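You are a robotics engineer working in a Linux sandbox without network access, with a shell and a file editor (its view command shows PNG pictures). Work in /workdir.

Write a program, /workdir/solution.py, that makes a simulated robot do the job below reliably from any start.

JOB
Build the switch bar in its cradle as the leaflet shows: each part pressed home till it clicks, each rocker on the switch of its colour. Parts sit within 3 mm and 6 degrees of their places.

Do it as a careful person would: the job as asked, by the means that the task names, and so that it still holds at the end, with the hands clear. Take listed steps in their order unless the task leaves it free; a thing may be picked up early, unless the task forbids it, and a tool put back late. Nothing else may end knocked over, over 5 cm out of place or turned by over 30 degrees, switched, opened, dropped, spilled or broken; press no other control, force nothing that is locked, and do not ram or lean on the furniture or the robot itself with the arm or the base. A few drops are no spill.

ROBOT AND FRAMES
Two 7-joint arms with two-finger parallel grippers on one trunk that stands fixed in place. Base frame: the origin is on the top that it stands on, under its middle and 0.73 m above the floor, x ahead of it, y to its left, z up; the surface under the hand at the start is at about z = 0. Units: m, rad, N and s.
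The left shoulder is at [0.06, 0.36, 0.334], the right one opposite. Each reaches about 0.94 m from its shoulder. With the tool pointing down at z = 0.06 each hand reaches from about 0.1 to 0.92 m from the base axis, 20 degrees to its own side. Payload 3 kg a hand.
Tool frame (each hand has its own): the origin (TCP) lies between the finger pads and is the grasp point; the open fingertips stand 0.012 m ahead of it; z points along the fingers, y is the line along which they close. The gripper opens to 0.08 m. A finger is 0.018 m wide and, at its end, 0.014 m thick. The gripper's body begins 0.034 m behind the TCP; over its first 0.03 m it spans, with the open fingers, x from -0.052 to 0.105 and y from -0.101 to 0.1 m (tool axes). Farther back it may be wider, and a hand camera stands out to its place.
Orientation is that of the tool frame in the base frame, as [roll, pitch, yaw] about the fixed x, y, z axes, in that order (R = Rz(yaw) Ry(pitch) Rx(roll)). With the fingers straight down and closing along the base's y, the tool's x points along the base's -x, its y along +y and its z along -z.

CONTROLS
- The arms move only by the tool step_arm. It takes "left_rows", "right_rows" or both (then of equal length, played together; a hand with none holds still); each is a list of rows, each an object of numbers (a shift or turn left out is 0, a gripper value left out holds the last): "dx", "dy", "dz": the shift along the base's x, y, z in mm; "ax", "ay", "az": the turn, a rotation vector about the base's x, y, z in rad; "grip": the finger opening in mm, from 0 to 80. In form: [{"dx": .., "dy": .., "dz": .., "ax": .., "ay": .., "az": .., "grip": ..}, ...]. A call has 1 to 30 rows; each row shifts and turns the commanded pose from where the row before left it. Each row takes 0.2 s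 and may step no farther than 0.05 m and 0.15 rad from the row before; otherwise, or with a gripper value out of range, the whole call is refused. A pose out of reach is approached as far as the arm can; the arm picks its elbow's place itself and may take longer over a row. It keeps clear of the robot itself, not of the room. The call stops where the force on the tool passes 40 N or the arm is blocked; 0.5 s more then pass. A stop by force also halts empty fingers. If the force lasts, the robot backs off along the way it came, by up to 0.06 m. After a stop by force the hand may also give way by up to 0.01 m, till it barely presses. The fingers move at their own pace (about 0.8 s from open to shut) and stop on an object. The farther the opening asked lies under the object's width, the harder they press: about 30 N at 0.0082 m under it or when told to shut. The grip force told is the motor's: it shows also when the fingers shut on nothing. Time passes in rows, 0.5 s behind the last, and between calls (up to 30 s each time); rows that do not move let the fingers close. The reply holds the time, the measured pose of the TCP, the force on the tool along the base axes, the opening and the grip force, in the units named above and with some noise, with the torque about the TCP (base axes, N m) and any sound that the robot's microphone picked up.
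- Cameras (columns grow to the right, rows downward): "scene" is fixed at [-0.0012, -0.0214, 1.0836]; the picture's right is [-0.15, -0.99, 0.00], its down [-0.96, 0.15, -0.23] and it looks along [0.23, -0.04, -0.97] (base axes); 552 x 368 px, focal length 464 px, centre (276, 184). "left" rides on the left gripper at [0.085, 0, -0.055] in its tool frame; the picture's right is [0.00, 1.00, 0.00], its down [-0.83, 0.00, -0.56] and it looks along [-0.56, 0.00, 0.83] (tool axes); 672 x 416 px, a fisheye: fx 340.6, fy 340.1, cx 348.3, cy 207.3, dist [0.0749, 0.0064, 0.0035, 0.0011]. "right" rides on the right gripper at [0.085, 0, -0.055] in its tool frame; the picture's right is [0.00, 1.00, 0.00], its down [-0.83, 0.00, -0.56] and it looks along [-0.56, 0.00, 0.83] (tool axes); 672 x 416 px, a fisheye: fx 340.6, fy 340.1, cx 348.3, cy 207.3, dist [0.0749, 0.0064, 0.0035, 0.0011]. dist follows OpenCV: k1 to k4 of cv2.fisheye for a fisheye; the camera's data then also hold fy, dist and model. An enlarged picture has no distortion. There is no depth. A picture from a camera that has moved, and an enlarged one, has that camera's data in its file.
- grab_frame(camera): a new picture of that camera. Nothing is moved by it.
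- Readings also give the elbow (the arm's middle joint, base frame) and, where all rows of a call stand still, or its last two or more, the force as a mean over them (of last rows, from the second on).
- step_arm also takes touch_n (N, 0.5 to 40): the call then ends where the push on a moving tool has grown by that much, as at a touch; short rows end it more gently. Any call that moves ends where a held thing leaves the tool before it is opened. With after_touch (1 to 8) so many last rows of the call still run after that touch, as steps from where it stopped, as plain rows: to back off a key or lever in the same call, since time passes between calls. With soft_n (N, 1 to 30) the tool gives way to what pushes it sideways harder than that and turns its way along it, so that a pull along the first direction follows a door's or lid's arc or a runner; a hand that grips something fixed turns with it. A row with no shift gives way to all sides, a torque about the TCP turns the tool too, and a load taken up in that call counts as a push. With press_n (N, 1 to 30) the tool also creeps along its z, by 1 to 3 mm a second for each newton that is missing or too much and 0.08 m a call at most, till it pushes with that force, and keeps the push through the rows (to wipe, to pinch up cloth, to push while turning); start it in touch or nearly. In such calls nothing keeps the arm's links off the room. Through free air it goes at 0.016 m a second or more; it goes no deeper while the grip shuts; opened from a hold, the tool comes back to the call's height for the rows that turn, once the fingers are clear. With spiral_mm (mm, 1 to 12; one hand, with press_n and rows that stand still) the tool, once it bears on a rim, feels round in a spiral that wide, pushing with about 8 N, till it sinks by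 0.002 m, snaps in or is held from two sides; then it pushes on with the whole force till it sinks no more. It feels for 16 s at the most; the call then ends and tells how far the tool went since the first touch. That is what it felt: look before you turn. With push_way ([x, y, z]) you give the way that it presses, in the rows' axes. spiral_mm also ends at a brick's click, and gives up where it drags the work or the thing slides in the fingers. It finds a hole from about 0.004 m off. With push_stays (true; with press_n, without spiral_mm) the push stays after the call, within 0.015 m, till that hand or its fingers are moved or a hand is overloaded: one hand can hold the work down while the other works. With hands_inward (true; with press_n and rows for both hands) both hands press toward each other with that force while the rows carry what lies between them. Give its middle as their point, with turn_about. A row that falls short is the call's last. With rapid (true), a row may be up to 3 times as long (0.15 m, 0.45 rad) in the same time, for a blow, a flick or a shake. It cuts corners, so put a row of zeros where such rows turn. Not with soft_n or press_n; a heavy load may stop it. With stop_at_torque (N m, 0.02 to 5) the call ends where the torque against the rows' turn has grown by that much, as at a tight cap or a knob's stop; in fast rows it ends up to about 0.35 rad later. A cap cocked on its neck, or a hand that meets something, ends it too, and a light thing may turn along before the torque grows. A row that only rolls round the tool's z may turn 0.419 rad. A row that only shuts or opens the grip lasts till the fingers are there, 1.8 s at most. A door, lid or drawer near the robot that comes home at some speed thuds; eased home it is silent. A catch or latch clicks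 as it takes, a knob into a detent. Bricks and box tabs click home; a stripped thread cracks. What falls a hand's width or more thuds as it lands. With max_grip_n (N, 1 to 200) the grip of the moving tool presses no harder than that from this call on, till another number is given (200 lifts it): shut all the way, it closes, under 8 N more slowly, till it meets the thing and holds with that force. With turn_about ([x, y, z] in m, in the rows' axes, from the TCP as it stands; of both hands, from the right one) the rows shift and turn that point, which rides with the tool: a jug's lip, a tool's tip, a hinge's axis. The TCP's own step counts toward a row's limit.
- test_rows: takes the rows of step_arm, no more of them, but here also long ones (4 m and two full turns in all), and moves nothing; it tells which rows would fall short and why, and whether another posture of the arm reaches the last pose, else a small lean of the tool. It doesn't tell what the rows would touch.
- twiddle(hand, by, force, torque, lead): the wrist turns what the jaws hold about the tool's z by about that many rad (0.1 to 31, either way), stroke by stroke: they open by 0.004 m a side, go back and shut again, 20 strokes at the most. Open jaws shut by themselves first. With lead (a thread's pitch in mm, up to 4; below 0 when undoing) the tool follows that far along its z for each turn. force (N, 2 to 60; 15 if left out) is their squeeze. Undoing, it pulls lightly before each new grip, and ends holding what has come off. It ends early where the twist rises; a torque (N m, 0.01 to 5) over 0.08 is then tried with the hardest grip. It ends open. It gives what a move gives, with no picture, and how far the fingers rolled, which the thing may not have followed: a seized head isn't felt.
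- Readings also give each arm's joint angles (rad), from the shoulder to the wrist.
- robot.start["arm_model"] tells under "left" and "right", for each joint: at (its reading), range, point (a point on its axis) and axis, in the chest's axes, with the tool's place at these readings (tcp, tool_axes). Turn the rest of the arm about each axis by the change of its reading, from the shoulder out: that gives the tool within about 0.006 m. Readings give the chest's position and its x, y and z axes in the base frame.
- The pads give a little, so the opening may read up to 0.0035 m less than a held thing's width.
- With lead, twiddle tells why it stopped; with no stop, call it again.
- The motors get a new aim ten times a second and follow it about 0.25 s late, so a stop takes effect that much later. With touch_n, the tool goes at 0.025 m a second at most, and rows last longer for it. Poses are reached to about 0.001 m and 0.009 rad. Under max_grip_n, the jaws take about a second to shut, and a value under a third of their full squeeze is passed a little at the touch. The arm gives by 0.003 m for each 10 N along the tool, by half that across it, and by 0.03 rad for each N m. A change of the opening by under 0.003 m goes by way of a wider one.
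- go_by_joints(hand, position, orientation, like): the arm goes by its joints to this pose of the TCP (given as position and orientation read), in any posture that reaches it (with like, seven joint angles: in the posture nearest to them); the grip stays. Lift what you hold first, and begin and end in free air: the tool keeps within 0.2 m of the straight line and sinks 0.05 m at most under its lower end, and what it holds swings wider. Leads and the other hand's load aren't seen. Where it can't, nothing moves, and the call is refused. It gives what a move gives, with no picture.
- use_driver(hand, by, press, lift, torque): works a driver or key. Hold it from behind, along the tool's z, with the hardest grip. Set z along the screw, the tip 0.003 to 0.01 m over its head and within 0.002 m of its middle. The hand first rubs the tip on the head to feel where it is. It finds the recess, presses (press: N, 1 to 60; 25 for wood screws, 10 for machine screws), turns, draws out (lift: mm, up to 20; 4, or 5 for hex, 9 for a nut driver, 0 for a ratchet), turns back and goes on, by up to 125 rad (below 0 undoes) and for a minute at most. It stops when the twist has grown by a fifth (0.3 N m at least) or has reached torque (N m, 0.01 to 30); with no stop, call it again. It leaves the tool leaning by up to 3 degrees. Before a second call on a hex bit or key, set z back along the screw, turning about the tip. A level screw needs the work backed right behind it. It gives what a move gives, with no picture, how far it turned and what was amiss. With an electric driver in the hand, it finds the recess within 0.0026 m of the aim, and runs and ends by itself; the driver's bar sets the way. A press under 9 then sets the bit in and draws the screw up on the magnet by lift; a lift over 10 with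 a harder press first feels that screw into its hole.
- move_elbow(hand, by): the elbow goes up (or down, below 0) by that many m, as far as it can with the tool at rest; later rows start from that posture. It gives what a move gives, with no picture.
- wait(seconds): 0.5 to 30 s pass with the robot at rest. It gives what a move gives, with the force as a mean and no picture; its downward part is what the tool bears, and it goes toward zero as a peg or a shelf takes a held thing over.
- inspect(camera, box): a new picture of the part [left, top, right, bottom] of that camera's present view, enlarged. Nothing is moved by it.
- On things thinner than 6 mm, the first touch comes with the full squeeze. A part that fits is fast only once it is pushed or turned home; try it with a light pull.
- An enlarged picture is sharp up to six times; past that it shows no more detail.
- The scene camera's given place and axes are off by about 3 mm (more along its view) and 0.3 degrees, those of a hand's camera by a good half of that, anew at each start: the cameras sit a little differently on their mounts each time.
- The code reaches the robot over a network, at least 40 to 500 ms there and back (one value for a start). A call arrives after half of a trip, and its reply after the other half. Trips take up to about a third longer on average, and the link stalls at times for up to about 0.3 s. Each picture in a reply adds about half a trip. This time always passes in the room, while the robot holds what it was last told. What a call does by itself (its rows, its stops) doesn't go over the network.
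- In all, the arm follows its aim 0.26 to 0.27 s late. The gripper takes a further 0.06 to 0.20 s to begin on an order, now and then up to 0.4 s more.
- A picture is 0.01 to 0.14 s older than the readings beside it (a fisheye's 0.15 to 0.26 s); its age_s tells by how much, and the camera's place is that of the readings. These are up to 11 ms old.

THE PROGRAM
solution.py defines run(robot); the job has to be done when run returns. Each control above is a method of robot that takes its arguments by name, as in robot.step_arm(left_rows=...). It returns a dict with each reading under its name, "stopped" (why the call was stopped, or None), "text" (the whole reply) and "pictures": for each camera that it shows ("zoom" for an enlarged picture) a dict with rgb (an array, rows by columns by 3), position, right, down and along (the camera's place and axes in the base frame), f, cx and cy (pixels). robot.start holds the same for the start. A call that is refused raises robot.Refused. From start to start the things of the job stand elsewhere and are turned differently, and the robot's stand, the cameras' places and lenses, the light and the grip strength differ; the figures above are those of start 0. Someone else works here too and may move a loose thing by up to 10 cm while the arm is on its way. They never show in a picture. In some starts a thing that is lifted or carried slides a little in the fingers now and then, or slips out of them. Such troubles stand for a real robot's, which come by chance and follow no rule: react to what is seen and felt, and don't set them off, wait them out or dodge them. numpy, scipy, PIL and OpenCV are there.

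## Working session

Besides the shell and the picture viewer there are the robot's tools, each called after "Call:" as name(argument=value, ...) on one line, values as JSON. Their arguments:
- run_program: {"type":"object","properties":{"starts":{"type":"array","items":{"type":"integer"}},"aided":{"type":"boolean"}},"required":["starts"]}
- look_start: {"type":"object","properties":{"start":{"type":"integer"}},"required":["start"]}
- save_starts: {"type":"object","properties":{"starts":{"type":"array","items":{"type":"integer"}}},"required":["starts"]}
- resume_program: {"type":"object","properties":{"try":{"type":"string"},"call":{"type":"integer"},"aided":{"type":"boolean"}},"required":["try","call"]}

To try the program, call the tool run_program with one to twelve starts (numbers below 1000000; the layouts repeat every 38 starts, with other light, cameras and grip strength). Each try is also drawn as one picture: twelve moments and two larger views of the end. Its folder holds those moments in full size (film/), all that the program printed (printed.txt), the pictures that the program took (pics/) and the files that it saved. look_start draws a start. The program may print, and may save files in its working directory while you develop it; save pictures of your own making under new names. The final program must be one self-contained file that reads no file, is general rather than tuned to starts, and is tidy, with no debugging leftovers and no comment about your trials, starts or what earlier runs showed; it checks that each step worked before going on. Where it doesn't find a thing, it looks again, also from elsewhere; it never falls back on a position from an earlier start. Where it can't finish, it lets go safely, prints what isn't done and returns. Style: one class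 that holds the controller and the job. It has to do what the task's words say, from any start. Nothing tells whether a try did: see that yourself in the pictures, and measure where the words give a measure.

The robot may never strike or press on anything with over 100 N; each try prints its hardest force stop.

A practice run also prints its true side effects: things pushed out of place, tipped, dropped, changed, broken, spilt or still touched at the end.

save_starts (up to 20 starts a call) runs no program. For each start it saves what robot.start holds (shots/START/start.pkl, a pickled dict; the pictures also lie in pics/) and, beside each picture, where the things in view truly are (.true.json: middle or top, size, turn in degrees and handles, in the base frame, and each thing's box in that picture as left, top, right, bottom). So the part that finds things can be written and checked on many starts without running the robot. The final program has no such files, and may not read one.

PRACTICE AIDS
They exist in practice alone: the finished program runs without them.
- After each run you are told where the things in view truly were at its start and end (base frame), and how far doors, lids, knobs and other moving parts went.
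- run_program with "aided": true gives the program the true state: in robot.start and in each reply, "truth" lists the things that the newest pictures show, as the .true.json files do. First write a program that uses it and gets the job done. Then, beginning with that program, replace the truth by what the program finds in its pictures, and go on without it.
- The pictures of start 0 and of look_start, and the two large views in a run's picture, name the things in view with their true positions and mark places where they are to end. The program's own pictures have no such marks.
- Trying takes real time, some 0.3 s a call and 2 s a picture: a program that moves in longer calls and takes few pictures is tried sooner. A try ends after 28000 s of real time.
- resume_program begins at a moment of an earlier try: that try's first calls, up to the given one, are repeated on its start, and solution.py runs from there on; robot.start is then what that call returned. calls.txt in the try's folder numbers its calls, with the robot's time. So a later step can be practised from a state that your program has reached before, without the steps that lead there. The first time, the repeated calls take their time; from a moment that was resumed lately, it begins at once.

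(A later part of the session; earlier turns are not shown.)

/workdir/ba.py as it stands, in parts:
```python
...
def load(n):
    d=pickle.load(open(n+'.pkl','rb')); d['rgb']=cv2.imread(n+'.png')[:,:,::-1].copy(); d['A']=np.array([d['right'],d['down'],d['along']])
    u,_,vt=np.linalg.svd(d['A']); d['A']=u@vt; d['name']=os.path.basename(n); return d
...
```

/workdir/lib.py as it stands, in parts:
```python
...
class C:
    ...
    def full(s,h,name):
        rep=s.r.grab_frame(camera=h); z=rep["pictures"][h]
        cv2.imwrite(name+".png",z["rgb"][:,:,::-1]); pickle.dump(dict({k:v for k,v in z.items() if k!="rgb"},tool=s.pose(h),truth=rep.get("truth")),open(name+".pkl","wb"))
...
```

Call:
run_program(starts=[300,303,306,309,312,315,318,321,324,327,330,333])

```text
start 300: the program ran to its end; ended at 799 s after 383 calls; force stops 0; side effects: none; picture: runs/060_start300/film.png
truly, at the start (base frame, m): grey back box middle [0.402, -0.015, 0.013], turned -91.0 degrees; red terminal strip middle [0.183, -0.118, 0.008], turned 96.0 degrees; blue terminal strip middle [0.375, -0.253, 0.008], turned -103.0 degrees; black grid middle [0.49, 0.1, 0.015], turned -90.0 degrees; black pilot module middle [0.277, 0.171, 0.014], turned 91.0 degrees; red switch module middle [0.112, 0.094, 0.013], turned 81.0 degrees; blue switch module middle [0.358, 0.175, 0.013], turned -54.0 degrees; grey dimmer module middle [0.211, 0.056, 0.014], turned -138.0 degrees; white outlet module middle [0.389, 0.225, 0.011], turned -85.0 degrees; white outlet module middle [0.342, -0.185, 0.011], turned -131.0 degrees; white face plate middle [0.49, -0.12, 0.015], turned -90.0 degrees; orange lens middle [0.407, -0.32, 0.007], turned 25.0 degrees; red rocker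 middle [0.172, -0.218, 0.006], turned -82.0 degrees; blue rocker middle [0.177, -0.011, 0.006], turned 18.0 degrees; cream dimmer knob middle [0.265, -0.271, 0.008], turned -64.0 degrees; switch bar leaflet middle [0.636, -0.021, 0.133], turned -90.0 degrees
truly, at the end (base frame, m): grey back box middle [0.294, -0.009, 0.021], turned -90.0 degrees; blue terminal strip middle [0.294, -0.049, 0.019], turned -90.0 degrees; black grid middle [0.294, -0.009, 0.034], turned -90.0 degrees; black pilot module middle [0.295, 0.051, 0.043], turned 90.0 degrees; red switch module middle [0.295, 0.027, 0.042], turned 90.0 degrees; blue switch module middle [0.295, 0.003, 0.042], turned -90.0 degrees; grey dimmer module middle [0.295, -0.022, 0.043], turned 90.0 degrees; white outlet module middle [0.295, -0.045, 0.04], turned -90.0 degrees; white outlet module middle [0.295, -0.069, 0.04], turned -90.0 degrees; white face plate middle [0.294, -0.009, 0.043], turned -90.0 degrees; orange lens middle [0.295, 0.051, 0.057], turned -5.0 degrees; red rocker middle [0.295, 0.027, 0.056], turned -90.0 degrees; blue rocker middle [0.295, 0.003, 0.056], turned 90.0 degrees; cream dimmer knob middle [0.295, -0.022, 0.058], turned 11.0 degrees; yellow bulb middle [0.435, 0.61, 0.041], turned -90.0 degrees; wooden lamp base middle [0.305, 0.57, 0.017], turned -90.0 degrees
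The switch bar is built.

start 303: the program ran to its end; ended at 1021 s after 467 calls; force stops 0; side effects: none; picture: runs/060_start303/film.png
truly, at the start (base frame, m): grey back box middle [0.397, -0.019, 0.013], turned -96.0 degrees; red terminal strip middle [0.102, -0.076, 0.008], turned -65.0 degrees; blue terminal strip middle [0.286, 0.176, 0.008], turned 9.0 degrees; black grid middle [0.49, 0.065, 0.015], turned -92.0 degrees; black pilot module middle [0.194, 0.012, 0.014], turned 122.0 degrees; red switch module middle [0.179, 0.204, 0.013], turned 120.0 degrees; blue switch module middle [0.233, -0.086, 0.013], turned -93.0 degrees; grey dimmer module middle [0.117, 0.178, 0.014], turned 119.0 degrees; white outlet module middle [0.143, 0.113, 0.011], turned -107.0 degrees; white outlet module middle [0.456, 0.223, 0.011], turned -117.0 degrees; white face plate middle [0.484, -0.155, 0.015], turned -92.0 degrees; orange lens middle [0.103, -0.172, 0.007], turned 80.0 degrees; red rocker middle [0.361, -0.14, 0.006], turned 76.0 degrees; blue rocker middle [0.141, 0.024, 0.006], turned 142.0 degrees; cream dimmer knob middle [0.148, -0.222, 0.008], turned -73.0 degrees; switch bar leaflet middle [0.639, -0.017, 0.133], turned -89.0 degrees
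truly, at the end (base frame, m): grey back box middle [0.295, -0.01, 0.021], turned -90.0 degrees; blue terminal strip middle [0.295, -0.05, 0.019], turned 90.0 degrees; black grid middle [0.295, -0.01, 0.034], turned -90.0 degrees; black pilot module middle [0.295, 0.05, 0.043], turned -89.0 degrees; red switch module middle [0.295, 0.026, 0.042], turned 90.0 degrees; blue switch module middle [0.295, 0.002, 0.042], turned 90.0 degrees; grey dimmer module middle [0.295, -0.022, 0.043], turned 90.0 degrees; white outlet module middle [0.295, -0.046, 0.04], turned 90.0 degrees; white outlet module middle [0.295, -0.07, 0.04], turned -90.0 degrees; white face plate middle [0.295, -0.01, 0.043], turned -90.0 degrees; orange lens middle [0.295, 0.049, 0.057], turned 69.0 degrees; red rocker middle [0.295, 0.026, 0.056], turned 90.0 degrees; blue rocker middle [0.295, 0.002, 0.056], turned -90.0 degrees; cream dimmer knob middle [0.295, -0.023, 0.058], turned -43.0 degrees; yellow bulb middle [0.435, 0.61, 0.041], turned -90.0 degrees; wooden lamp base middle [0.305, 0.57, 0.017], turned -90.0 degrees
The switch bar is built.

start 306: the program ran to its end; ended at 942 s after 454 calls; force stops 0; side effects: none; picture: runs/060_start306/film.png
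truly, at the start (base frame, m): grey back box middle [0.39, -0.04, 0.013], turned 101.0 degrees; red terminal strip middle [0.151, -0.143, 0.008], turned 98.0 degrees; blue terminal strip middle [0.468, -0.314, 0.008], turned 105.0 degrees; black grid middle [0.482, 0.113, 0.015], turned -90.0 degrees; black pilot module middle [0.168, -0.066, 0.014], turned 116.0 degrees; red switch module middle [0.177, 0.215, 0.013], turned 122.0 degrees; blue switch module middle [0.153, 0.123, 0.013], turned -72.0 degrees; grey dimmer module middle [0.165, 0.051, 0.014], turned -77.0 degrees; white outlet module middle [0.23, 0.064, 0.011], turned 8.0 degrees; white outlet module middle [0.109, -0.03, 0.011], turned -165.0 degrees; white face plate middle [0.482, -0.107, 0.015], turned -90.0 degrees; orange lens middle [0.306, -0.238, 0.007], turned -131.0 degrees; red rocker middle [0.369, -0.238, 0.006], turned 108.0 degrees; blue rocker middle [0.395, -0.168, 0.006], turned 118.0 degrees; cream dimmer knob middle [0.253, -0.198, 0.008], turned -137.0 degrees; switch bar leaflet middle [0.647, 0.013, 0.133], turned -90.0 degrees
truly, at the end (base frame, m): grey back box middle [0.296, -0.01, 0.021], turned -90.0 degrees; blue terminal strip middle [0.296, -0.05, 0.019], turned 90.0 degrees; black grid middle [0.296, -0.01, 0.034], turned -90.0 degrees; black pilot module middle [0.295, 0.05, 0.043], turned -90.0 degrees; red switch module middle [0.296, 0.026, 0.042], turned 90.0 degrees; blue switch module middle [0.296, 0.002, 0.042], turned -90.0 degrees; grey dimmer module middle [0.296, -0.022, 0.043], turned -90.0 degrees; white outlet module middle [0.296, -0.07, 0.04], turned -90.0 degrees; white outlet module middle [0.296, -0.046, 0.04], turned 90.0 degrees;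 white face plate middle [0.296, -0.01, 0.043], turned -90.0 degrees; orange lens middle [0.295, 0.05, 0.057], turned -85.0 degrees; red rocker middle [0.296, 0.026, 0.056], turned -89.0 degrees; blue rocker middle [0.296, 0.002, 0.056], turned 90.0 degrees; cream dimmer knob middle [0.296, -0.022, 0.058], turned -47.0 degrees; yellow bulb middle [0.435, 0.61, 0.041], turned -90.0 degrees; wooden lamp base middle [0.305, 0.57, 0.017], turned -90.0 degrees
The switch bar is built.

start 309: the program ran to its end; ended at 634 s after 356 calls; force stops 0; side effects: none; picture: runs/060_start309/film.png
truly, at the start (base frame, m): grey back box middle [0.405, -0.052, 0.013], turned 98.0 degrees; red terminal strip middle [0.279, -0.318, 0.008], turned 9.0 degrees; blue terminal strip middle [0.306, -0.194, 0.008], turned -116.0 degrees; black grid middle [0.492, 0.085, 0.015], turned -90.0 degrees; black pilot module middle [0.252, 0.241, 0.014], turned 136.0 degrees; red switch module middle [0.33, 0.157, 0.013], turned 154.0 degrees; blue switch module middle [0.447, 0.224, 0.013], turned -108.0 degrees; grey dimmer module middle [0.384, 0.075, 0.014], turned 22.0 degrees; white outlet module middle [0.505, 0.238, 0.011], turned 118.0 degrees; white outlet module middle [0.201, 0.146, 0.011], turned -19.0 degrees; white face plate middle [0.493, -0.135, 0.015], turned -90.0 degrees; orange lens middle [0.221, -0.274, 0.007], turned 169.0 degrees; red rocker middle [0.342, -0.272, 0.006], turned 37.0 degrees; blue rocker middle [0.433, -0.254, 0.006], turned 169.0 degrees; cream dimmer knob middle [0.154, 0.019, 0.008], turned 85.0 degrees; switch bar leaflet middle [0.641, -0.008, 0.133], turned -91.0 degrees
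truly, at the end (base frame, m): grey back box middle [0.295, -0.01, 0.021], turned -90.0 degrees; blue terminal strip middle [0.295, -0.05, 0.019], turned -90.0 degrees; black grid middle [0.295, -0.01, 0.034], turned -90.0 degrees; black pilot module middle [0.295, 0.05, 0.043], turned 90.0 degrees; red switch module middle [0.295, 0.026, 0.042], turned 90.0 degrees; blue switch module middle [0.294, 0.002, 0.042], turned -90.0 degrees; grey dimmer module middle [0.295, -0.022, 0.043], turned -90.0 degrees; white outlet module middle [0.294, -0.07, 0.04], turned 90.0 degrees; white outlet module middle [0.295, -0.046, 0.04], turned -90.0 degrees; white face plate middle [0.295, -0.01, 0.043], turned -90.0 degrees; orange lens middle [0.295, 0.049, 0.057], turned -131.0 degrees; red rocker middle [0.295, 0.026, 0.056], turned 90.0 degrees; blue rocker middle [0.294, 0.002, 0.056], turned -90.0 degrees; cream dimmer knob middle [0.295, -0.023, 0.058], turned 175.0 degrees; yellow bulb middle [0.435, 0.61, 0.041], turned -90.0 degrees; wooden lamp base middle [0.305, 0.57, 0.017], turned -90.0 degrees
The switch bar is built.

start 312: the program ran to its end; ended at 649 s after 354 calls; force stops 0; side effects: none; picture: runs/060_start312/film.png
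truly, at the start (base frame, m): grey back box middle [0.398, 0.001, 0.013], turned -92.0 degrees; red terminal strip middle [0.312, -0.283, 0.008], turned -58.0 degrees; blue terminal strip middle [0.37, -0.365, 0.008], turned 171.0 degrees; black grid middle [0.491, 0.091, 0.015], turned -92.0 degrees; black pilot module middle [0.49, 0.291, 0.014], turned 163.0 degrees; red switch module middle [0.199, -0.022, 0.013], turned 145.0 degrees; blue switch module middle [0.201, -0.082, 0.013], turned 53.0 degrees; grey dimmer module middle [0.203, 0.157, 0.014], turned -172.0 degrees; white outlet module middle [0.387, 0.155, 0.011], turned 91.0 degrees; white outlet module middle [0.14, 0.137, 0.011], turned 2.0 degrees; white face plate middle [0.483, -0.128, 0.015], turned -92.0 degrees; orange lens middle [0.411, -0.136, 0.007], turned 157.0 degrees; red rocker middle [0.391, -0.189, 0.006], turned -129.0 degrees; blue rocker middle [0.304, -0.182, 0.006], turned -90.0 degrees; cream dimmer knob middle [0.145, -0.129, 0.008], turned -39.0 degrees; switch bar leaflet middle [0.639, 0.001, 0.133], turned -91.0 degrees
truly, at the end (base frame, m): grey back box middle [0.295, -0.009, 0.021], turned -90.0 degrees; black grid middle [0.295, -0.009, 0.034], turned -90.0 degrees; black pilot module middle [0.296, 0.05, 0.043], turned 90.0 degrees; red switch module middle [0.296, 0.026, 0.042], turned 90.0 degrees; blue switch module middle [0.296, 0.003, 0.042], turned 90.0 degrees; grey dimmer module middle [0.295, -0.022, 0.043], turned 89.0 degrees; white outlet module middle [0.295, -0.07, 0.04], turned 90.0 degrees; white outlet module middle [0.295, -0.045, 0.04], turned -90.0 degrees; white face plate middle [0.295, -0.009, 0.043], turned -90.0 degrees; orange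 lens middle [0.296, 0.05, 0.057], turned 67.0 degrees; red rocker middle [0.296, 0.026, 0.056], turned -90.0 degrees; blue rocker middle [0.296, 0.003, 0.056], turned -90.0 degrees; cream dimmer knob middle [0.295, -0.022, 0.058], turned -38.0 degrees; yellow bulb middle [0.435, 0.61, 0.041], turned -90.0 degrees; wooden lamp base middle [0.305, 0.57, 0.017], turned -90.0 degrees; nightlight middle [0.267, -0.63, 0.01], turned -93.0 degrees
The switch bar is built.

start 315: the program ran to its end; ended at 724 s after 407 calls; force stops 0; side effects: none; picture: runs/060_start315/film.png
truly, at the start (base frame, m): grey back box middle [0.322, 0.163, 0.013], turned -71.0 degrees; red terminal strip middle [0.131, -0.135, 0.008], turned 65.0 degrees; blue terminal strip middle [0.258, -0.372, 0.008], turned -76.0 degrees; black grid middle [0.44, 0.1, 0.015], turned -90.0 degrees; black pilot module middle [0.075, 0.13, 0.014], turned 134.0 degrees; red switch module middle [0.347, -0.11, 0.013], turned 111.0 degrees; blue switch module middle [0.223, 0.144, 0.013], turned -72.0 degrees; grey dimmer module middle [0.076, -0.013, 0.014], turned 0.0 degrees; white outlet module middle [0.13, 0.095, 0.011], turned 21.0 degrees; white outlet module middle [0.332, -0.004, 0.011], turned 109.0 degrees; white face plate middle [0.44, -0.12, 0.015], turned -90.0 degrees; orange lens middle [0.461, -0.246, 0.007], turned 122.0 degrees; red rocker middle [0.181, -0.046, 0.006], turned -55.0 degrees; blue rocker middle [0.295, -0.183, 0.006], turned 44.0 degrees; cream dimmer knob middle [0.33, -0.058, 0.008], turned 54.0 degrees; switch bar leaflet middle [0.593, 0.014, 0.133], turned -91.0 degrees
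truly, at the end (base frame, m): grey back box middle [0.245, -0.01, 0.021], turned -90.0 degrees; black grid middle [0.245, -0.01, 0.034], turned -90.0 degrees; black pilot module middle [0.246, 0.05, 0.043], turned 90.0 degrees; red switch module middle [0.246, 0.026, 0.042], turned 90.0 degrees; blue switch module middle [0.246, 0.002, 0.042], turned -90.0 degrees; grey dimmer module middle [0.246, -0.022, 0.043], turned -90.0 degrees; white outlet module middle [0.246, -0.046, 0.04], turned -90.0 degrees; white outlet module middle [0.246, -0.07, 0.04], turned 90.0 degrees; white face plate middle [0.245, -0.01, 0.043], turned -90.0 degrees; orange lens middle [0.246, 0.05, 0.057], turned -164.0 degrees; red rocker middle [0.246, 0.026, 0.056], turned -90.0 degrees; blue rocker middle [0.246, 0.002, 0.056], turned -90.0 degrees; cream dimmer knob middle [0.246, -0.022, 0.058], turned 129.0 degrees; yellow bulb middle [0.385, 0.61, 0.041], turned -90.0 degrees; yellow fuse middle [0.37, 0.525, 0.014], turned -90.0 degrees; wooden lamp base middle [0.255, 0.57, 0.017], turned -90.0 degrees
The switch bar is built.

start 318: the program ran to its end; ended at 825 s after 395 calls; force stops 0; side effects: none; picture: runs/060_start318/film.png
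truly, at the start (base frame, m): grey back box middle [0.398, -0.108, 0.013], turned -82.0 degrees; red terminal strip middle [0.413, -0.309, 0.008], turned -147.0 degrees; blue terminal strip middle [0.471, -0.452, 0.008], turned -165.0 degrees; black grid middle [0.49, 0.0, 0.015], turned -90.0 degrees; black pilot module middle [0.435, 0.114, 0.014], turned 2.0 degrees; red switch module middle [0.208, -0.122, 0.013], turned -48.0 degrees; blue switch module middle [0.236, 0.103, 0.013], turned 116.0 degrees; grey dimmer module middle [0.204, -0.051, 0.014], turned -161.0 degrees; white outlet module middle [0.315, 0.065, 0.011], turned -31.0 degrees; white outlet module middle [0.396, 0.029, 0.011], turned -55.0 degrees; white face plate middle [0.49, -0.22, 0.015], turned -90.0 degrees; orange lens middle [0.355, -0.246, 0.007], turned -34.0 degrees; red rocker middle [0.131, -0.104, 0.006], turned -169.0 degrees; blue rocker middle [0.19, -0.37, 0.006], turned 17.0 degrees; cream dimmer knob middle [0.282, -0.266, 0.008], turned -98.0 degrees; test board leaflet middle [0.636, 0.47, 0.133], turned -90.0 degrees
truly, at the end (base frame, m): grey back box middle [0.295, -0.109, 0.021], turned -90.0 degrees; black grid middle [0.295, -0.109, 0.034], turned -90.0 degrees; black pilot module middle [0.295, -0.049, 0.043], turned 90.0 degrees; red switch module middle [0.295, -0.073, 0.042], turned -90.0 degrees; blue switch module middle [0.295, -0.097, 0.042], turned -90.0 degrees; grey dimmer module middle [0.295, -0.121, 0.043], turned -90.0 degrees; white outlet module middle [0.296, -0.145, 0.04], turned 90.0 degrees; white outlet module middle [0.295, -0.169, 0.04], turned -90.0 degrees; white face plate middle [0.295, -0.109, 0.043], turned -90.0 degrees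; orange lens middle [0.295, -0.049, 0.057], turned 88.0 degrees; red rocker middle [0.295, -0.074, 0.056], turned -89.0 degrees; blue rocker middle [0.295, -0.097, 0.056], turned 90.0 degrees; cream dimmer knob middle [0.295, -0.122, 0.058], turned -53.0 degrees; yellow bulb middle [0.435, 0.51, 0.041], turned -90.0 degrees; bulb stand middle [0.435, 0.57, 0.01], turned -90.0 degrees; wooden lamp base middle [0.305, 0.47, 0.017], turned -90.0 degrees
The switch bar is built.

start 321: the program ran to its end; ended at 751 s after 375 calls; force stops 0; side effects: none; picture: runs/060_start321/film.png
truly, at the start (base frame, m): grey back box middle [0.399, -0.149, 0.013], turned -91.0 degrees; red terminal strip middle [0.324, -0.33, 0.008], turned 73.0 degrees; blue terminal strip middle [0.185, -0.055, 0.008], turned -65.0 degrees; black grid middle [0.485, -0.023, 0.015], turned -92.0 degrees; black pilot module middle [0.513, 0.205, 0.014], turned 111.0 degrees; red switch module middle [0.223, 0.028, 0.013], turned -10.0 degrees; blue switch module middle [0.156, -0.144, 0.013], turned 151.0 degrees; grey dimmer module middle [0.133, 0.159, 0.014], turned 115.0 degrees; white outlet module middle [0.404, 0.111, 0.011], turned 68.0 degrees; white outlet module middle [0.305, 0.107, 0.011], turned 56.0 degrees; white face plate middle [0.479, -0.243, 0.015], turned -92.0 degrees; orange lens middle [0.287, -0.422, 0.007], turned -32.0 degrees; red rocker middle [0.212, -0.327, 0.006], turned -60.0 degrees; blue rocker middle [0.444, -0.455, 0.006], turned -125.0 degrees; cream dimmer knob middle [0.175, -0.201, 0.008], turned -78.0 degrees; switch bar leaflet middle [0.645, -0.096, 0.133], turned -89.0 degrees
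truly, at the end (base frame, m): grey back box middle [0.294, -0.11, 0.021], turned -90.0 degrees; red terminal strip middle [0.294, -0.07, 0.019], turned 90.0 degrees; black grid middle [0.294, -0.11, 0.034], turned -90.0 degrees; black pilot module middle [0.295, -0.05, 0.043], turned 90.0 degrees; red switch module middle [0.295, -0.074, 0.042], turned 90.0 degrees; blue switch module middle [0.295, -0.098, 0.042], turned -90.0 degrees; grey dimmer module middle [0.295, -0.122, 0.043], turned 90.0 degrees; white outlet module middle [0.294, -0.17, 0.04], turned 90.0 degrees; white outlet module middle [0.295, -0.146, 0.04], turned -90.0 degrees; white face plate middle [0.294, -0.11, 0.043], turned -90.0 degrees; orange lens middle [0.295, -0.05, 0.057], turned -61.0 degrees; red rocker middle [0.295, -0.074, 0.056], turned -90.0 degrees; blue rocker middle [0.295, -0.098, 0.056], turned 90.0 degrees; cream dimmer knob middle [0.295, -0.122, 0.058], turned -48.0 degrees; yellow bulb middle [0.435, 0.51, 0.041], turned -90.0 degrees; bulb stand middle [0.435, 0.57, 0.01], turned -90.0 degrees
The switch bar is built.

start 324: the program ran to its end; ended at 1010 s after 514 calls; force stops 0; side effects: none; picture: runs/060_start324/film.png
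truly, at the start (base frame, m): grey back box middle [0.395, 0.073, 0.013], turned -96.0 degrees; red terminal strip middle [0.17, -0.168, 0.008], turned 133.0 degrees; blue terminal strip middle [0.4, -0.108, 0.008], turned 59.0 degrees; black grid middle [0.481, 0.164, 0.015], turned -89.0 degrees; black pilot module middle [0.334, 0.266, 0.014], turned -115.0 degrees; red switch module middle [0.491, 0.348, 0.013], turned -45.0 degrees; blue switch module middle [0.179, 0.083, 0.013], turned 78.0 degrees; grey dimmer module middle [0.245, 0.248, 0.014], turned -153.0 degrees; white outlet module middle [0.389, 0.29, 0.011], turned -11.0 degrees; white outlet module middle [0.106, 0.098, 0.011], turned 146.0 degrees; white face plate middle [0.485, -0.056, 0.015], turned -89.0 degrees; orange lens middle [0.208, 0.021, 0.007], turned -99.0 degrees; red rocker middle [0.313, -0.082, 0.006], turned -55.0 degrees; blue rocker middle [0.38, -0.206, 0.006], turned 45.0 degrees; cream dimmer knob middle [0.188, 0.133, 0.008], turned -37.0 degrees; switch bar leaflet middle [0.636, 0.09, 0.133], turned -90.0 degrees
truly, at the end (base frame, m): grey back box middle [0.294, 0.089, 0.021], turned -90.0 degrees; blue terminal strip middle [0.294, 0.049, 0.019], turned 90.0 degrees; black grid middle [0.294, 0.089, 0.034], turned -90.0 degrees; black pilot module middle [0.295, 0.149, 0.043], turned -90.0 degrees; red switch module middle [0.295, 0.125, 0.042], turned -90.0 degrees; blue switch module middle [0.295, 0.101, 0.042], turned 90.0 degrees; grey dimmer module middle [0.295, 0.077, 0.043], turned 90.0 degrees; white outlet module middle [0.295, 0.054, 0.04], turned -90.0 degrees; white outlet module middle [0.295, 0.03, 0.04], turned 90.0 degrees; white face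 plate middle [0.294, 0.089, 0.043], turned 90.0 degrees; orange lens middle [0.295, 0.149, 0.057], turned 171.0 degrees; red rocker middle [0.295, 0.125, 0.056], turned -90.0 degrees; blue rocker middle [0.295, 0.101, 0.056], turned 90.0 degrees; cream dimmer knob middle [0.295, 0.077, 0.058], turned -81.0 degrees; yellow bulb middle [0.435, 0.71, 0.041], turned -90.0 degrees; timer middle [0.266, -0.61, 0.011], turned -88.0 degrees
The switch bar is built.

start 327: the program ran to its end; ended at 686 s after 366 calls; force stops 0; side effects: none; picture: runs/060_start327/film.png
truly, at the start (base frame, m): grey back box middle [0.413, -0.016, 0.013], turned -90.0 degrees; red terminal strip middle [0.176, -0.05, 0.008], turned 81.0 degrees; blue terminal strip middle [0.243, -0.303, 0.008], turned 169.0 degrees; black grid middle [0.49, 0.1, 0.015], turned -90.0 degrees; black pilot module middle [0.466, 0.27, 0.014], turned 24.0 degrees; red switch module middle [0.095, 0.101, 0.013], turned -147.0 degrees; blue switch module middle [0.168, 0.048, 0.013], turned -12.0 degrees; grey dimmer module middle [0.415, 0.151, 0.014], turned 19.0 degrees; white outlet module middle [0.356, 0.23, 0.011], turned 85.0 degrees; white outlet module middle [0.315, -0.17, 0.011], turned 133.0 degrees; white face plate middle [0.49, -0.12, 0.015], turned -90.0 degrees; orange lens middle [0.388, -0.198, 0.007], turned 39.0 degrees; red rocker middle [0.231, -0.115, 0.006], turned 93.0 degrees; blue rocker middle [0.153, -0.163, 0.006], turned 171.0 degrees; cream dimmer knob middle [0.524, -0.249, 0.008], turned -96.0 degrees; switch bar leaflet middle [0.636, -0.01, 0.133], turned -90.0 degrees
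truly, at the end (base frame, m): grey back box middle [0.295, -0.01, 0.021], turned -90.0 degrees; black grid middle [0.295, -0.01, 0.034], turned -90.0 degrees; black pilot module middle [0.295, 0.05, 0.043], turned 90.0 degrees; red switch module middle [0.295, 0.026, 0.042], turned 89.0 degrees; blue switch module middle [0.295, 0.002, 0.042], turned -90.0 degrees; grey dimmer module middle [0.295, -0.022, 0.043], turned -90.0 degrees; white outlet module middle [0.294, -0.046, 0.04], turned 90.0 degrees; white outlet module middle [0.295, -0.07, 0.04], turned 90.0 degrees; white face plate middle [0.295, -0.01, 0.043], turned -90.0 degrees; orange lens middle [0.295, 0.05, 0.057], turned 24.0 degrees; red rocker middle [0.295, 0.026, 0.056], turned -90.0 degrees; blue rocker middle [0.295, 0.002, 0.056], turned 91.0 degrees; cream dimmer knob middle [0.295, -0.022, 0.058], turned 159.0 degrees; yellow bulb middle [0.435, 0.61, 0.041], turned -90.0 degrees; wooden lamp base middle [0.305, 0.57, 0.017], turned -90.0 degrees; nightlight middle [0.267, -0.63, 0.01], turned -93.0 degrees
The switch bar is built.

start 330: the program ran to its end; ended at 741 s after 413 calls; force stops 0; side effects: none; picture: runs/060_start330/film.png
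truly, at the start (base frame, m): grey back box middle [0.397, 0.048, 0.013], turned -99.0 degrees; red terminal strip middle [0.24, -0.146, 0.008], turned -111.0 degrees; black grid middle [0.493, 0.135, 0.015], turned -89.0 degrees; black pilot module middle [0.317, 0.202, 0.014], turned -116.0 degrees; red switch module middle [0.218, 0.107, 0.013], turned 31.0 degrees; blue switch module middle [0.501, 0.304, 0.013], turned 62.0 degrees; grey dimmer module middle [0.378, -0.15, 0.014], turned -48.0 degrees; white outlet module middle [0.383, 0.188, 0.011], turned -9.0 degrees; white outlet module middle [0.147, 0.092, 0.011], turned 139.0 degrees; white face plate middle [0.498, -0.085, 0.015], turned -89.0 degrees; orange lens middle [0.252, -0.216, 0.007], turned 147.0 degrees; red rocker middle [0.189, -0.149, 0.006], turned -177.0 degrees; blue rocker middle [0.407, -0.212, 0.006], turned 167.0 degrees; cream dimmer knob middle [0.403, -0.097, 0.008], turned -41.0 degrees; switch bar leaflet middle [0.646, 0.055, 0.133], turned -90.0 degrees; black skirt ring middle [0.405, 0.415, 0.014], turned -90.0 degrees
truly, at the end (base frame, m): grey back box middle [0.294, 0.039, 0.021], turned -90.0 degrees; black grid middle [0.294, 0.039, 0.034], turned -90.0 degrees; black pilot module middle [0.294, 0.099, 0.043], turned -90.0 degrees; red switch module middle [0.295, 0.075, 0.042], turned 90.0 degrees; blue switch module middle [0.295, 0.051, 0.042], turned -90.0 degrees; grey dimmer module middle [0.295, 0.027, 0.043], turned -90.0 degrees; white outlet module middle [0.295, -0.02, 0.04], turned -90.0 degrees; white outlet module middle [0.295, 0.004, 0.04], turned 90.0 degrees; white face plate middle [0.294, 0.039, 0.043], turned -90.0 degrees; orange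 lens middle [0.294, 0.099, 0.057], turned -153.0 degrees; red rocker middle [0.295, 0.075, 0.056], turned -90.0 degrees; blue rocker middle [0.295, 0.051, 0.056], turned -89.0 degrees; cream dimmer knob middle [0.295, 0.027, 0.058], turned 50.0 degrees; yellow bulb middle [0.435, 0.66, 0.041], turned -90.0 degrees; wooden lamp base middle [0.305, 0.62, 0.017], turned -90.0 degrees; nightlight middle [0.267, -0.58, 0.01], turned -93.0 degrees
The switch bar is built.

start 333: the program ran to its end; ended at 697 s after 382 calls; force stops 0; side effects: none; picture: runs/060_start333/film.png
truly, at the start (base frame, m): red terminal strip middle [0.397, -0.214, 0.008], turned 37.0 degrees; blue terminal strip middle [0.518, -0.342, 0.008], turned -78.0 degrees; black grid middle [0.49, 0.031, 0.015], turned -89.0 degrees; black pilot module middle [0.203, 0.008, 0.014], turned -124.0 degrees; red switch module middle [0.377, 0.03, 0.013], turned 177.0 degrees; blue switch module middle [0.247, 0.136, 0.013], turned 105.0 degrees; grey dimmer module middle [0.327, 0.069, 0.014], turned 98.0 degrees; white outlet module middle [0.373, -0.071, 0.011], turned -136.0 degrees; white outlet module middle [0.231, -0.115, 0.011], turned -154.0 degrees; white face plate middle [0.496, -0.188, 0.015], turned -89.0 degrees; orange lens middle [0.456, -0.38, 0.007], turned -104.0 degrees; red rocker middle [0.384, -0.138, 0.006], turned 137.0 degrees; blue rocker middle [0.337, -0.275, 0.006], turned 108.0 degrees; cream dimmer knob middle [0.351, -0.35, 0.008], turned 179.0 degrees; brass lamp shell middle [0.405, 0.195, 0.013], turned -90.0 degrees; black skirt ring middle [0.405, 0.265, 0.014], turned -90.0 degrees
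truly, at the end (base frame, m): grey back box middle [0.295, -0.11, 0.021], turned -90.0 degrees; red terminal strip middle [0.295, -0.07, 0.019], turned 90.0 degrees; blue terminal strip middle [0.295, -0.15, 0.019], turned -90.0 degrees; black grid middle [0.295, -0.11, 0.034], turned -90.0 degrees; black pilot module middle [0.295, -0.05, 0.043], turned 90.0 degrees; red switch module middle [0.295, -0.074, 0.042], turned -90.0 degrees; blue switch module middle [0.295, -0.098, 0.042], turned 90.0 degrees; grey dimmer module middle [0.295, -0.122, 0.043], turned 90.0 degrees; white outlet module middle [0.296, -0.146, 0.04], turned -90.0 degrees; white outlet module middle [0.296, -0.17, 0.04], turned -90.0 degrees; white face plate middle [0.295, -0.11, 0.043], turned -90.0 degrees; orange lens middle [0.295, -0.05, 0.057], turned -163.0 degrees; red rocker middle [0.295, -0.074, 0.056], turned -90.0 degrees; blue rocker middle [0.295, -0.098, 0.056], turned 90.0 degrees; cream dimmer knob middle [0.295, -0.122, 0.058], turned 164.0 degrees; yellow bulb middle [0.435, 0.51, 0.041], turned -90.0 degrees
The switch bar is built.
```

```bash
cd /workdir; cmp solution.py sol_060.py && cmp solution.py runs/060_start300/solution.py && echo same; ls runs/060_start300 runs/060_start300/film; ls runs/060_start300/pics | wc -l; sed -n '1,4p;100,125p' runs/060_start300/calls.txt | cut -c1-200; for r in runs/060_*; do echo $r $(grep -c snap $r/calls.txt) $(grep -c pop $r/calls.txt) $(grep -c 'left the tool' $r/calls.txt) $(grep -c thud $r/calls.txt); done
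```

```text
same
runs/060_start300:
calls.txt
film
film.png
pics
printed.txt
solution.py

runs/060_start300/film:
00_0s.png
01_36s.png
02_63s.png
03_101s.png
04_133s.png
05_191s.png
06_248s.png
07_346s.png
08_437s.png
09_604s.png
10_707s.png
11_799s.png
168
1 1.3 s wait
2 1.8 s test_rows
3 6.9 s step_arm
4 7.3 s test_rows
100 238.1 s step_arm
101 239.8 s step_arm
102 242.3 s step_arm
103 244.1 s step_arm
104 244.5 s inspect
105 245.3 s test_rows
106 248.5 s step_arm
107 248.9 s inspect
108 250.9 s step_arm
109 254.8 s step_arm
110 256.4 s step_arm
111 256.9 s inspect
112 259.1 s step_arm
113 259.5 s test_rows
114 262.3 s step_arm
115 262.7 s inspect
116 264.6 s step_arm
117 268.6 s step_arm
118 270.3 s step_arm
119 271.8 s step_arm
120 273.5 s step_arm
121 276.0 s step_arm
122 277.6 s step_arm
123 278.0 s inspect
124 278.9 s test_rows
125 282.9 s step_arm
runs/060_start300 0 0 0 0
runs/060_start303 0 0 0 0
runs/060_start306 0 0 0 0
runs/060_start309 0 0 0 0
runs/060_start312 0 0 0 0
runs/060_start315 0 0 0 0
runs/060_start318 0 0 0 0
runs/060_start321 0 0 0 0
runs/060_start324 0 0 0 0
runs/060_start327 0 0 0 0
runs/060_start330 0 0 0 0
runs/060_start333 0 0 0 0
```

View /workdir/runs/060_start324/film.png

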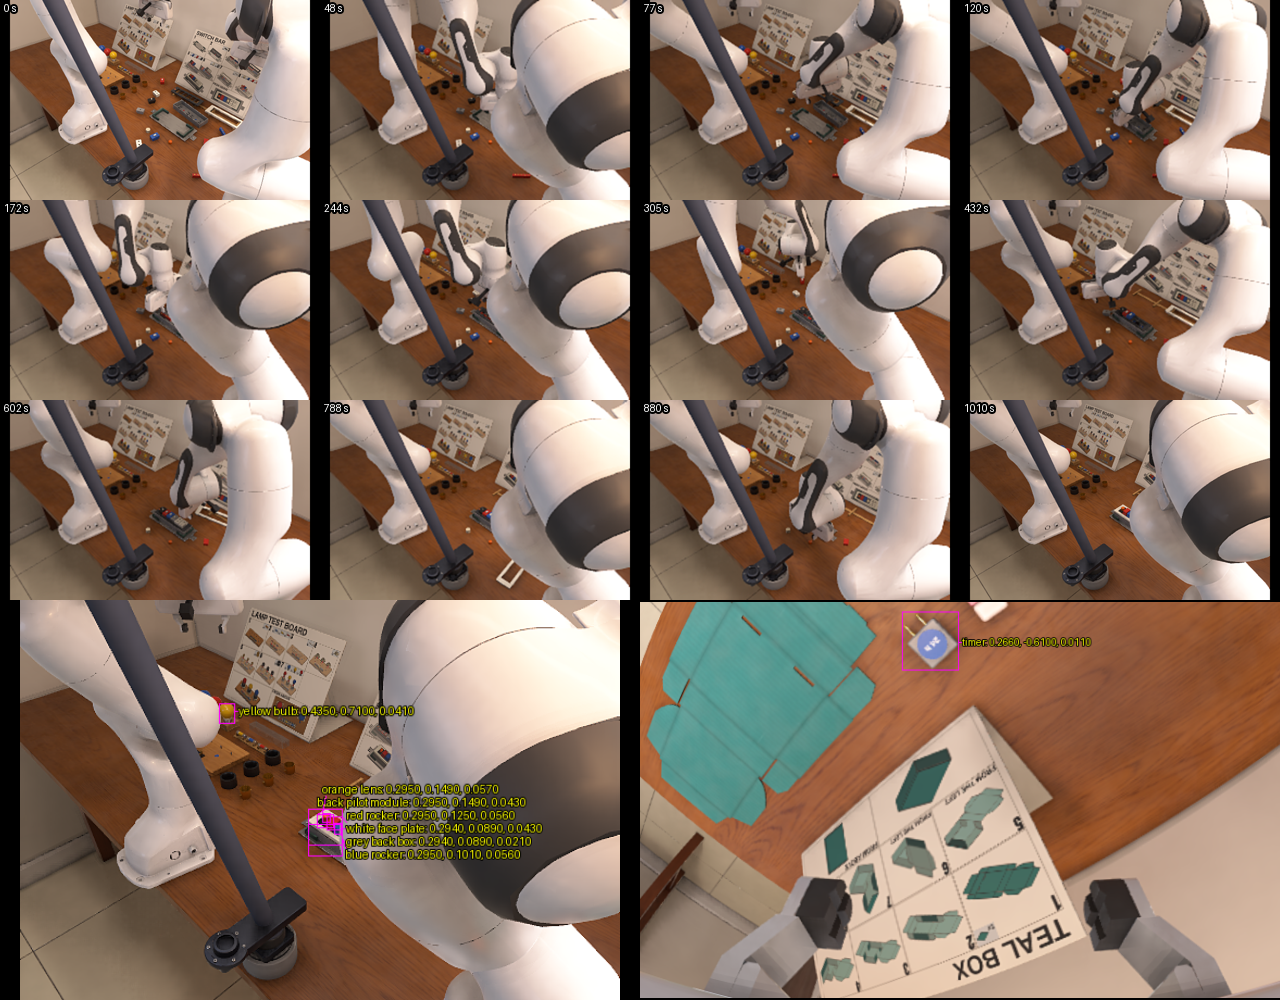

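```bash
cd /workdir && cat cs.py; ls runs/060_start300/pics | head -4; python - <<'E'
import glob,json,cv2,numpy as np,os
ims=[]
for r in sorted(glob.glob('runs/060_*')):
    P=sorted(glob.glob(r+'/pics/*.png'))
    z=[json.load(open(p[:-4]+'.json'))['position'][2] for p in P]
    high=[i for i,h in enumerate(z) if h>.39 and i>12]
    calls=[l.split() for l in open(r+'/calls.txt')]
    T=[c[1] for c in calls if c[3]=='inspect']
    print(r[-3:],len(P),len(T),'searches at',[(os.path.basename(P[i])[:3],T[i-(len(P)-len(T))]) for i in high])
    im=cv2.resize(((cv2.imread(P[-1])/255.)**.75*255).astype(np.uint8),(420,420),interpolation=cv2.INTER_AREA); cv2.putText(im,r[-3:],(6,22),0,.7,(0,255,255),2); ims.append(im)
cv2.imwrite('v/a.png',np.vstack([np.hstack(ims[i:i+4]) for i in (0,4,8)]))
E
```

```text
import sys,glob,cv2,numpy as np,os
fs=sorted(glob.glob(sys.argv[1]+'/pics/*_zoom.png')); a,b=int(sys.argv[2]),int(sys.argv[3]); S=int(sys.argv[4]) if len(sys.argv)>4 else 250; W=1750//S
ims=[]
for f in fs:
    n=int(os.path.basename(f)[:3])
    if a<=n<=b:
        im=cv2.resize(((cv2.imread(f)/255.)**.7*255).astype(np.uint8),(S,S),interpolation=cv2.INTER_AREA); cv2.putText(im,str(n),(4,16),0,.55,(0,255,255),2); ims.append(im)
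while len(ims)%W: ims.append(ims[0]*0)
cv2.imwrite('v/a.png',np.vstack([np.hstack(ims[i:i+W]) for i in range(0,len(ims),W)]))
000_left.json
000_left.png
000_right.json
000_right.png
300 84 81 searches at [('093', '158.3')]
303 99 96 searches at [('093', '155.3'), ('323', '606.3'), ('422', '817.4')]
306 98 95 searches at [('084', '133.8'), ('214', '370.4'), ('255', '471.3')]
309 77 74 searches at []
312 77 74 searches at []
315 86 83 searches at [('082', '125.0')]
318 85 82 searches at [('324', '577.5')]
321 78 75 searches at []
324 105 102 searches at [('256', '409.4'), ('367', '609.8'), ('406', '702.4'), ('443', '781.7')]
327 78 75 searches at []
330 85 82 searches at [('127', '183.1')]
333 78 75 searches at []
```

View /workdir/v/a.png

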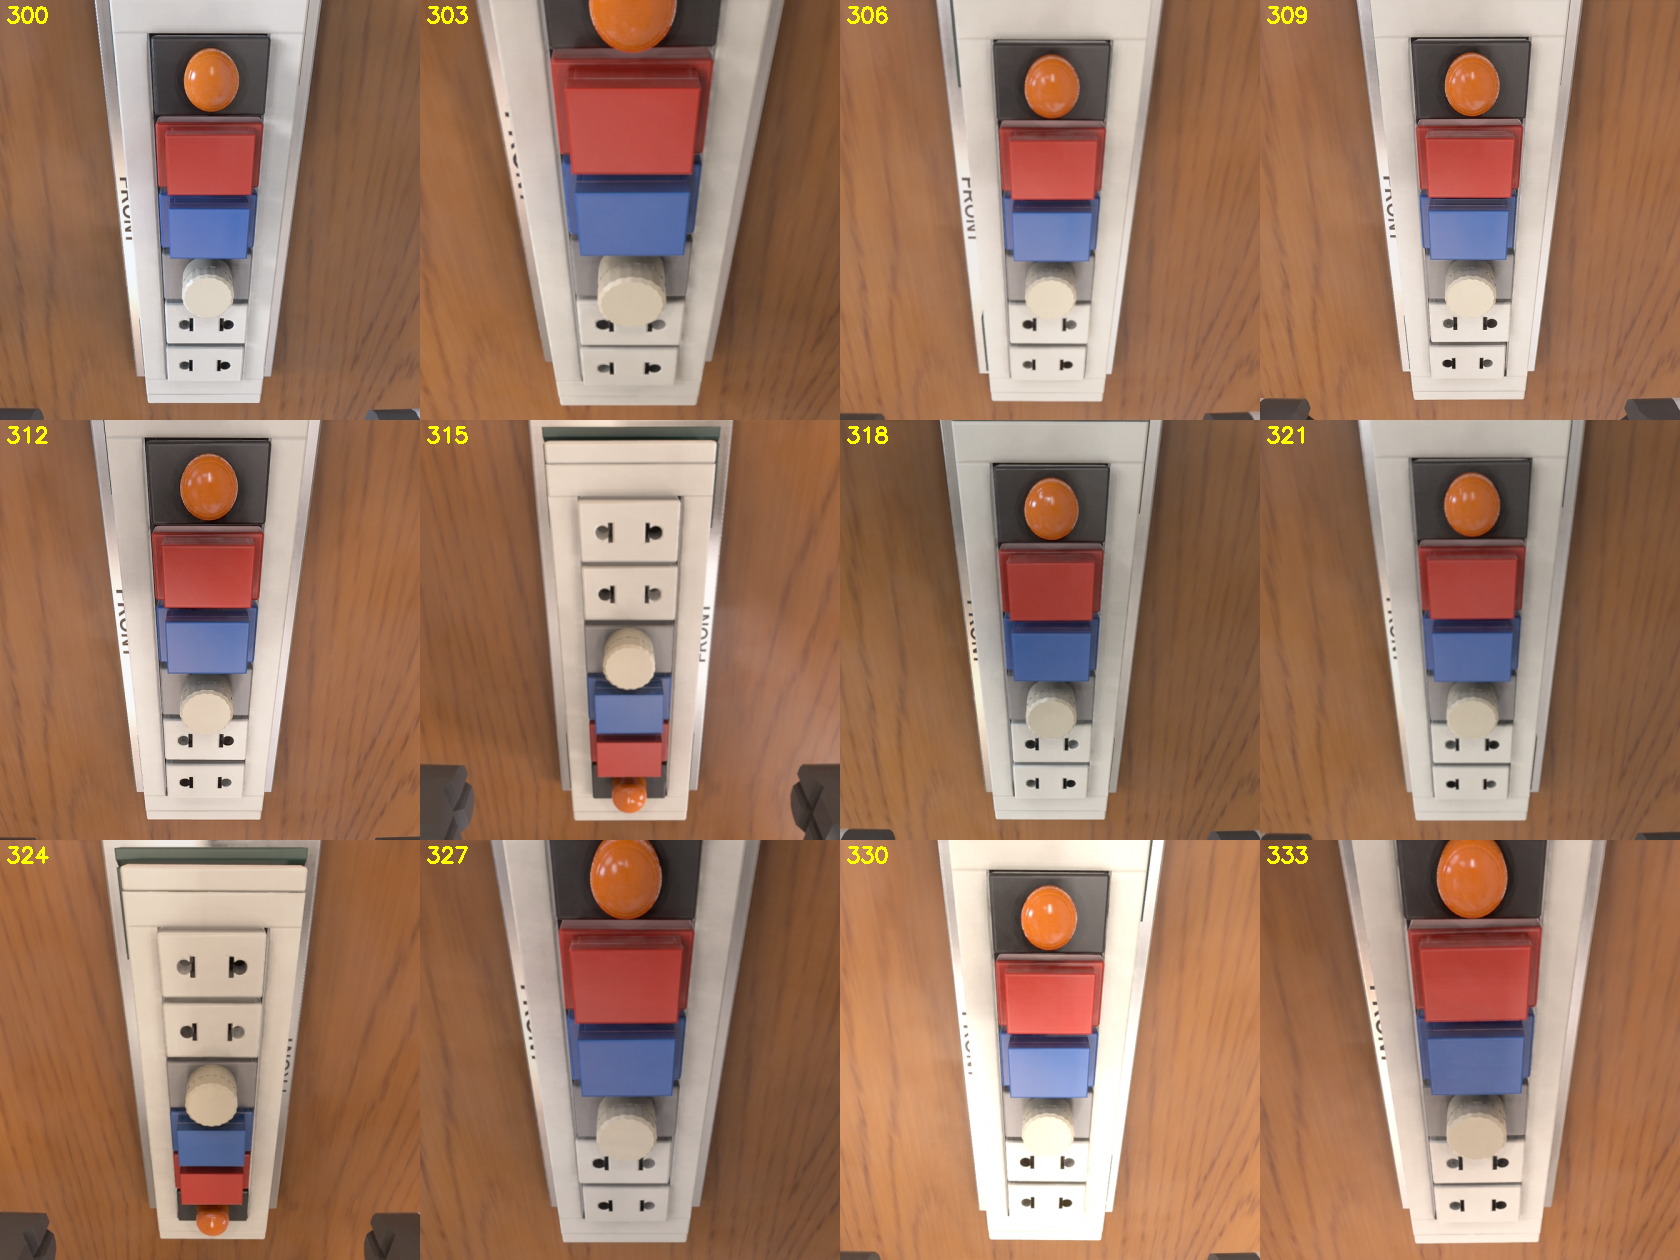

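```bash
cd /workdir && python - <<'E'
import glob,json,cv2,numpy as np,os
rows=[]
for r in sorted(glob.glob('runs/060_*')):
    P=sorted(glob.glob(r+'/pics/*.png'))
    z=[json.load(open(p[:-4]+'.json'))['position'][2] for p in P]
    for i in [i for i,h in enumerate(z) if h>.39 and i>12]:
        row=[]
        for k in (i-2,i-1,i,i+2):
            im=cv2.resize(((cv2.imread(P[k])/255.)**.7*255).astype(np.uint8),(230,230),interpolation=cv2.INTER_AREA); cv2.putText(im,f'{r[-3:]}:{os.path.basename(P[k])[:3]} z{z[k]*1000:.0f}',(4,16),0,.5,(0,255,255),2); row.append(im)
        rows.append(np.hstack(row+[np.full((230,8,3),255,np.uint8)]))
cv2.imwrite('v/a.png',np.vstack([np.hstack(rows[i:i+2]) for i in range(0,len(rows),2)]))
E
```

```text
(no output)
```

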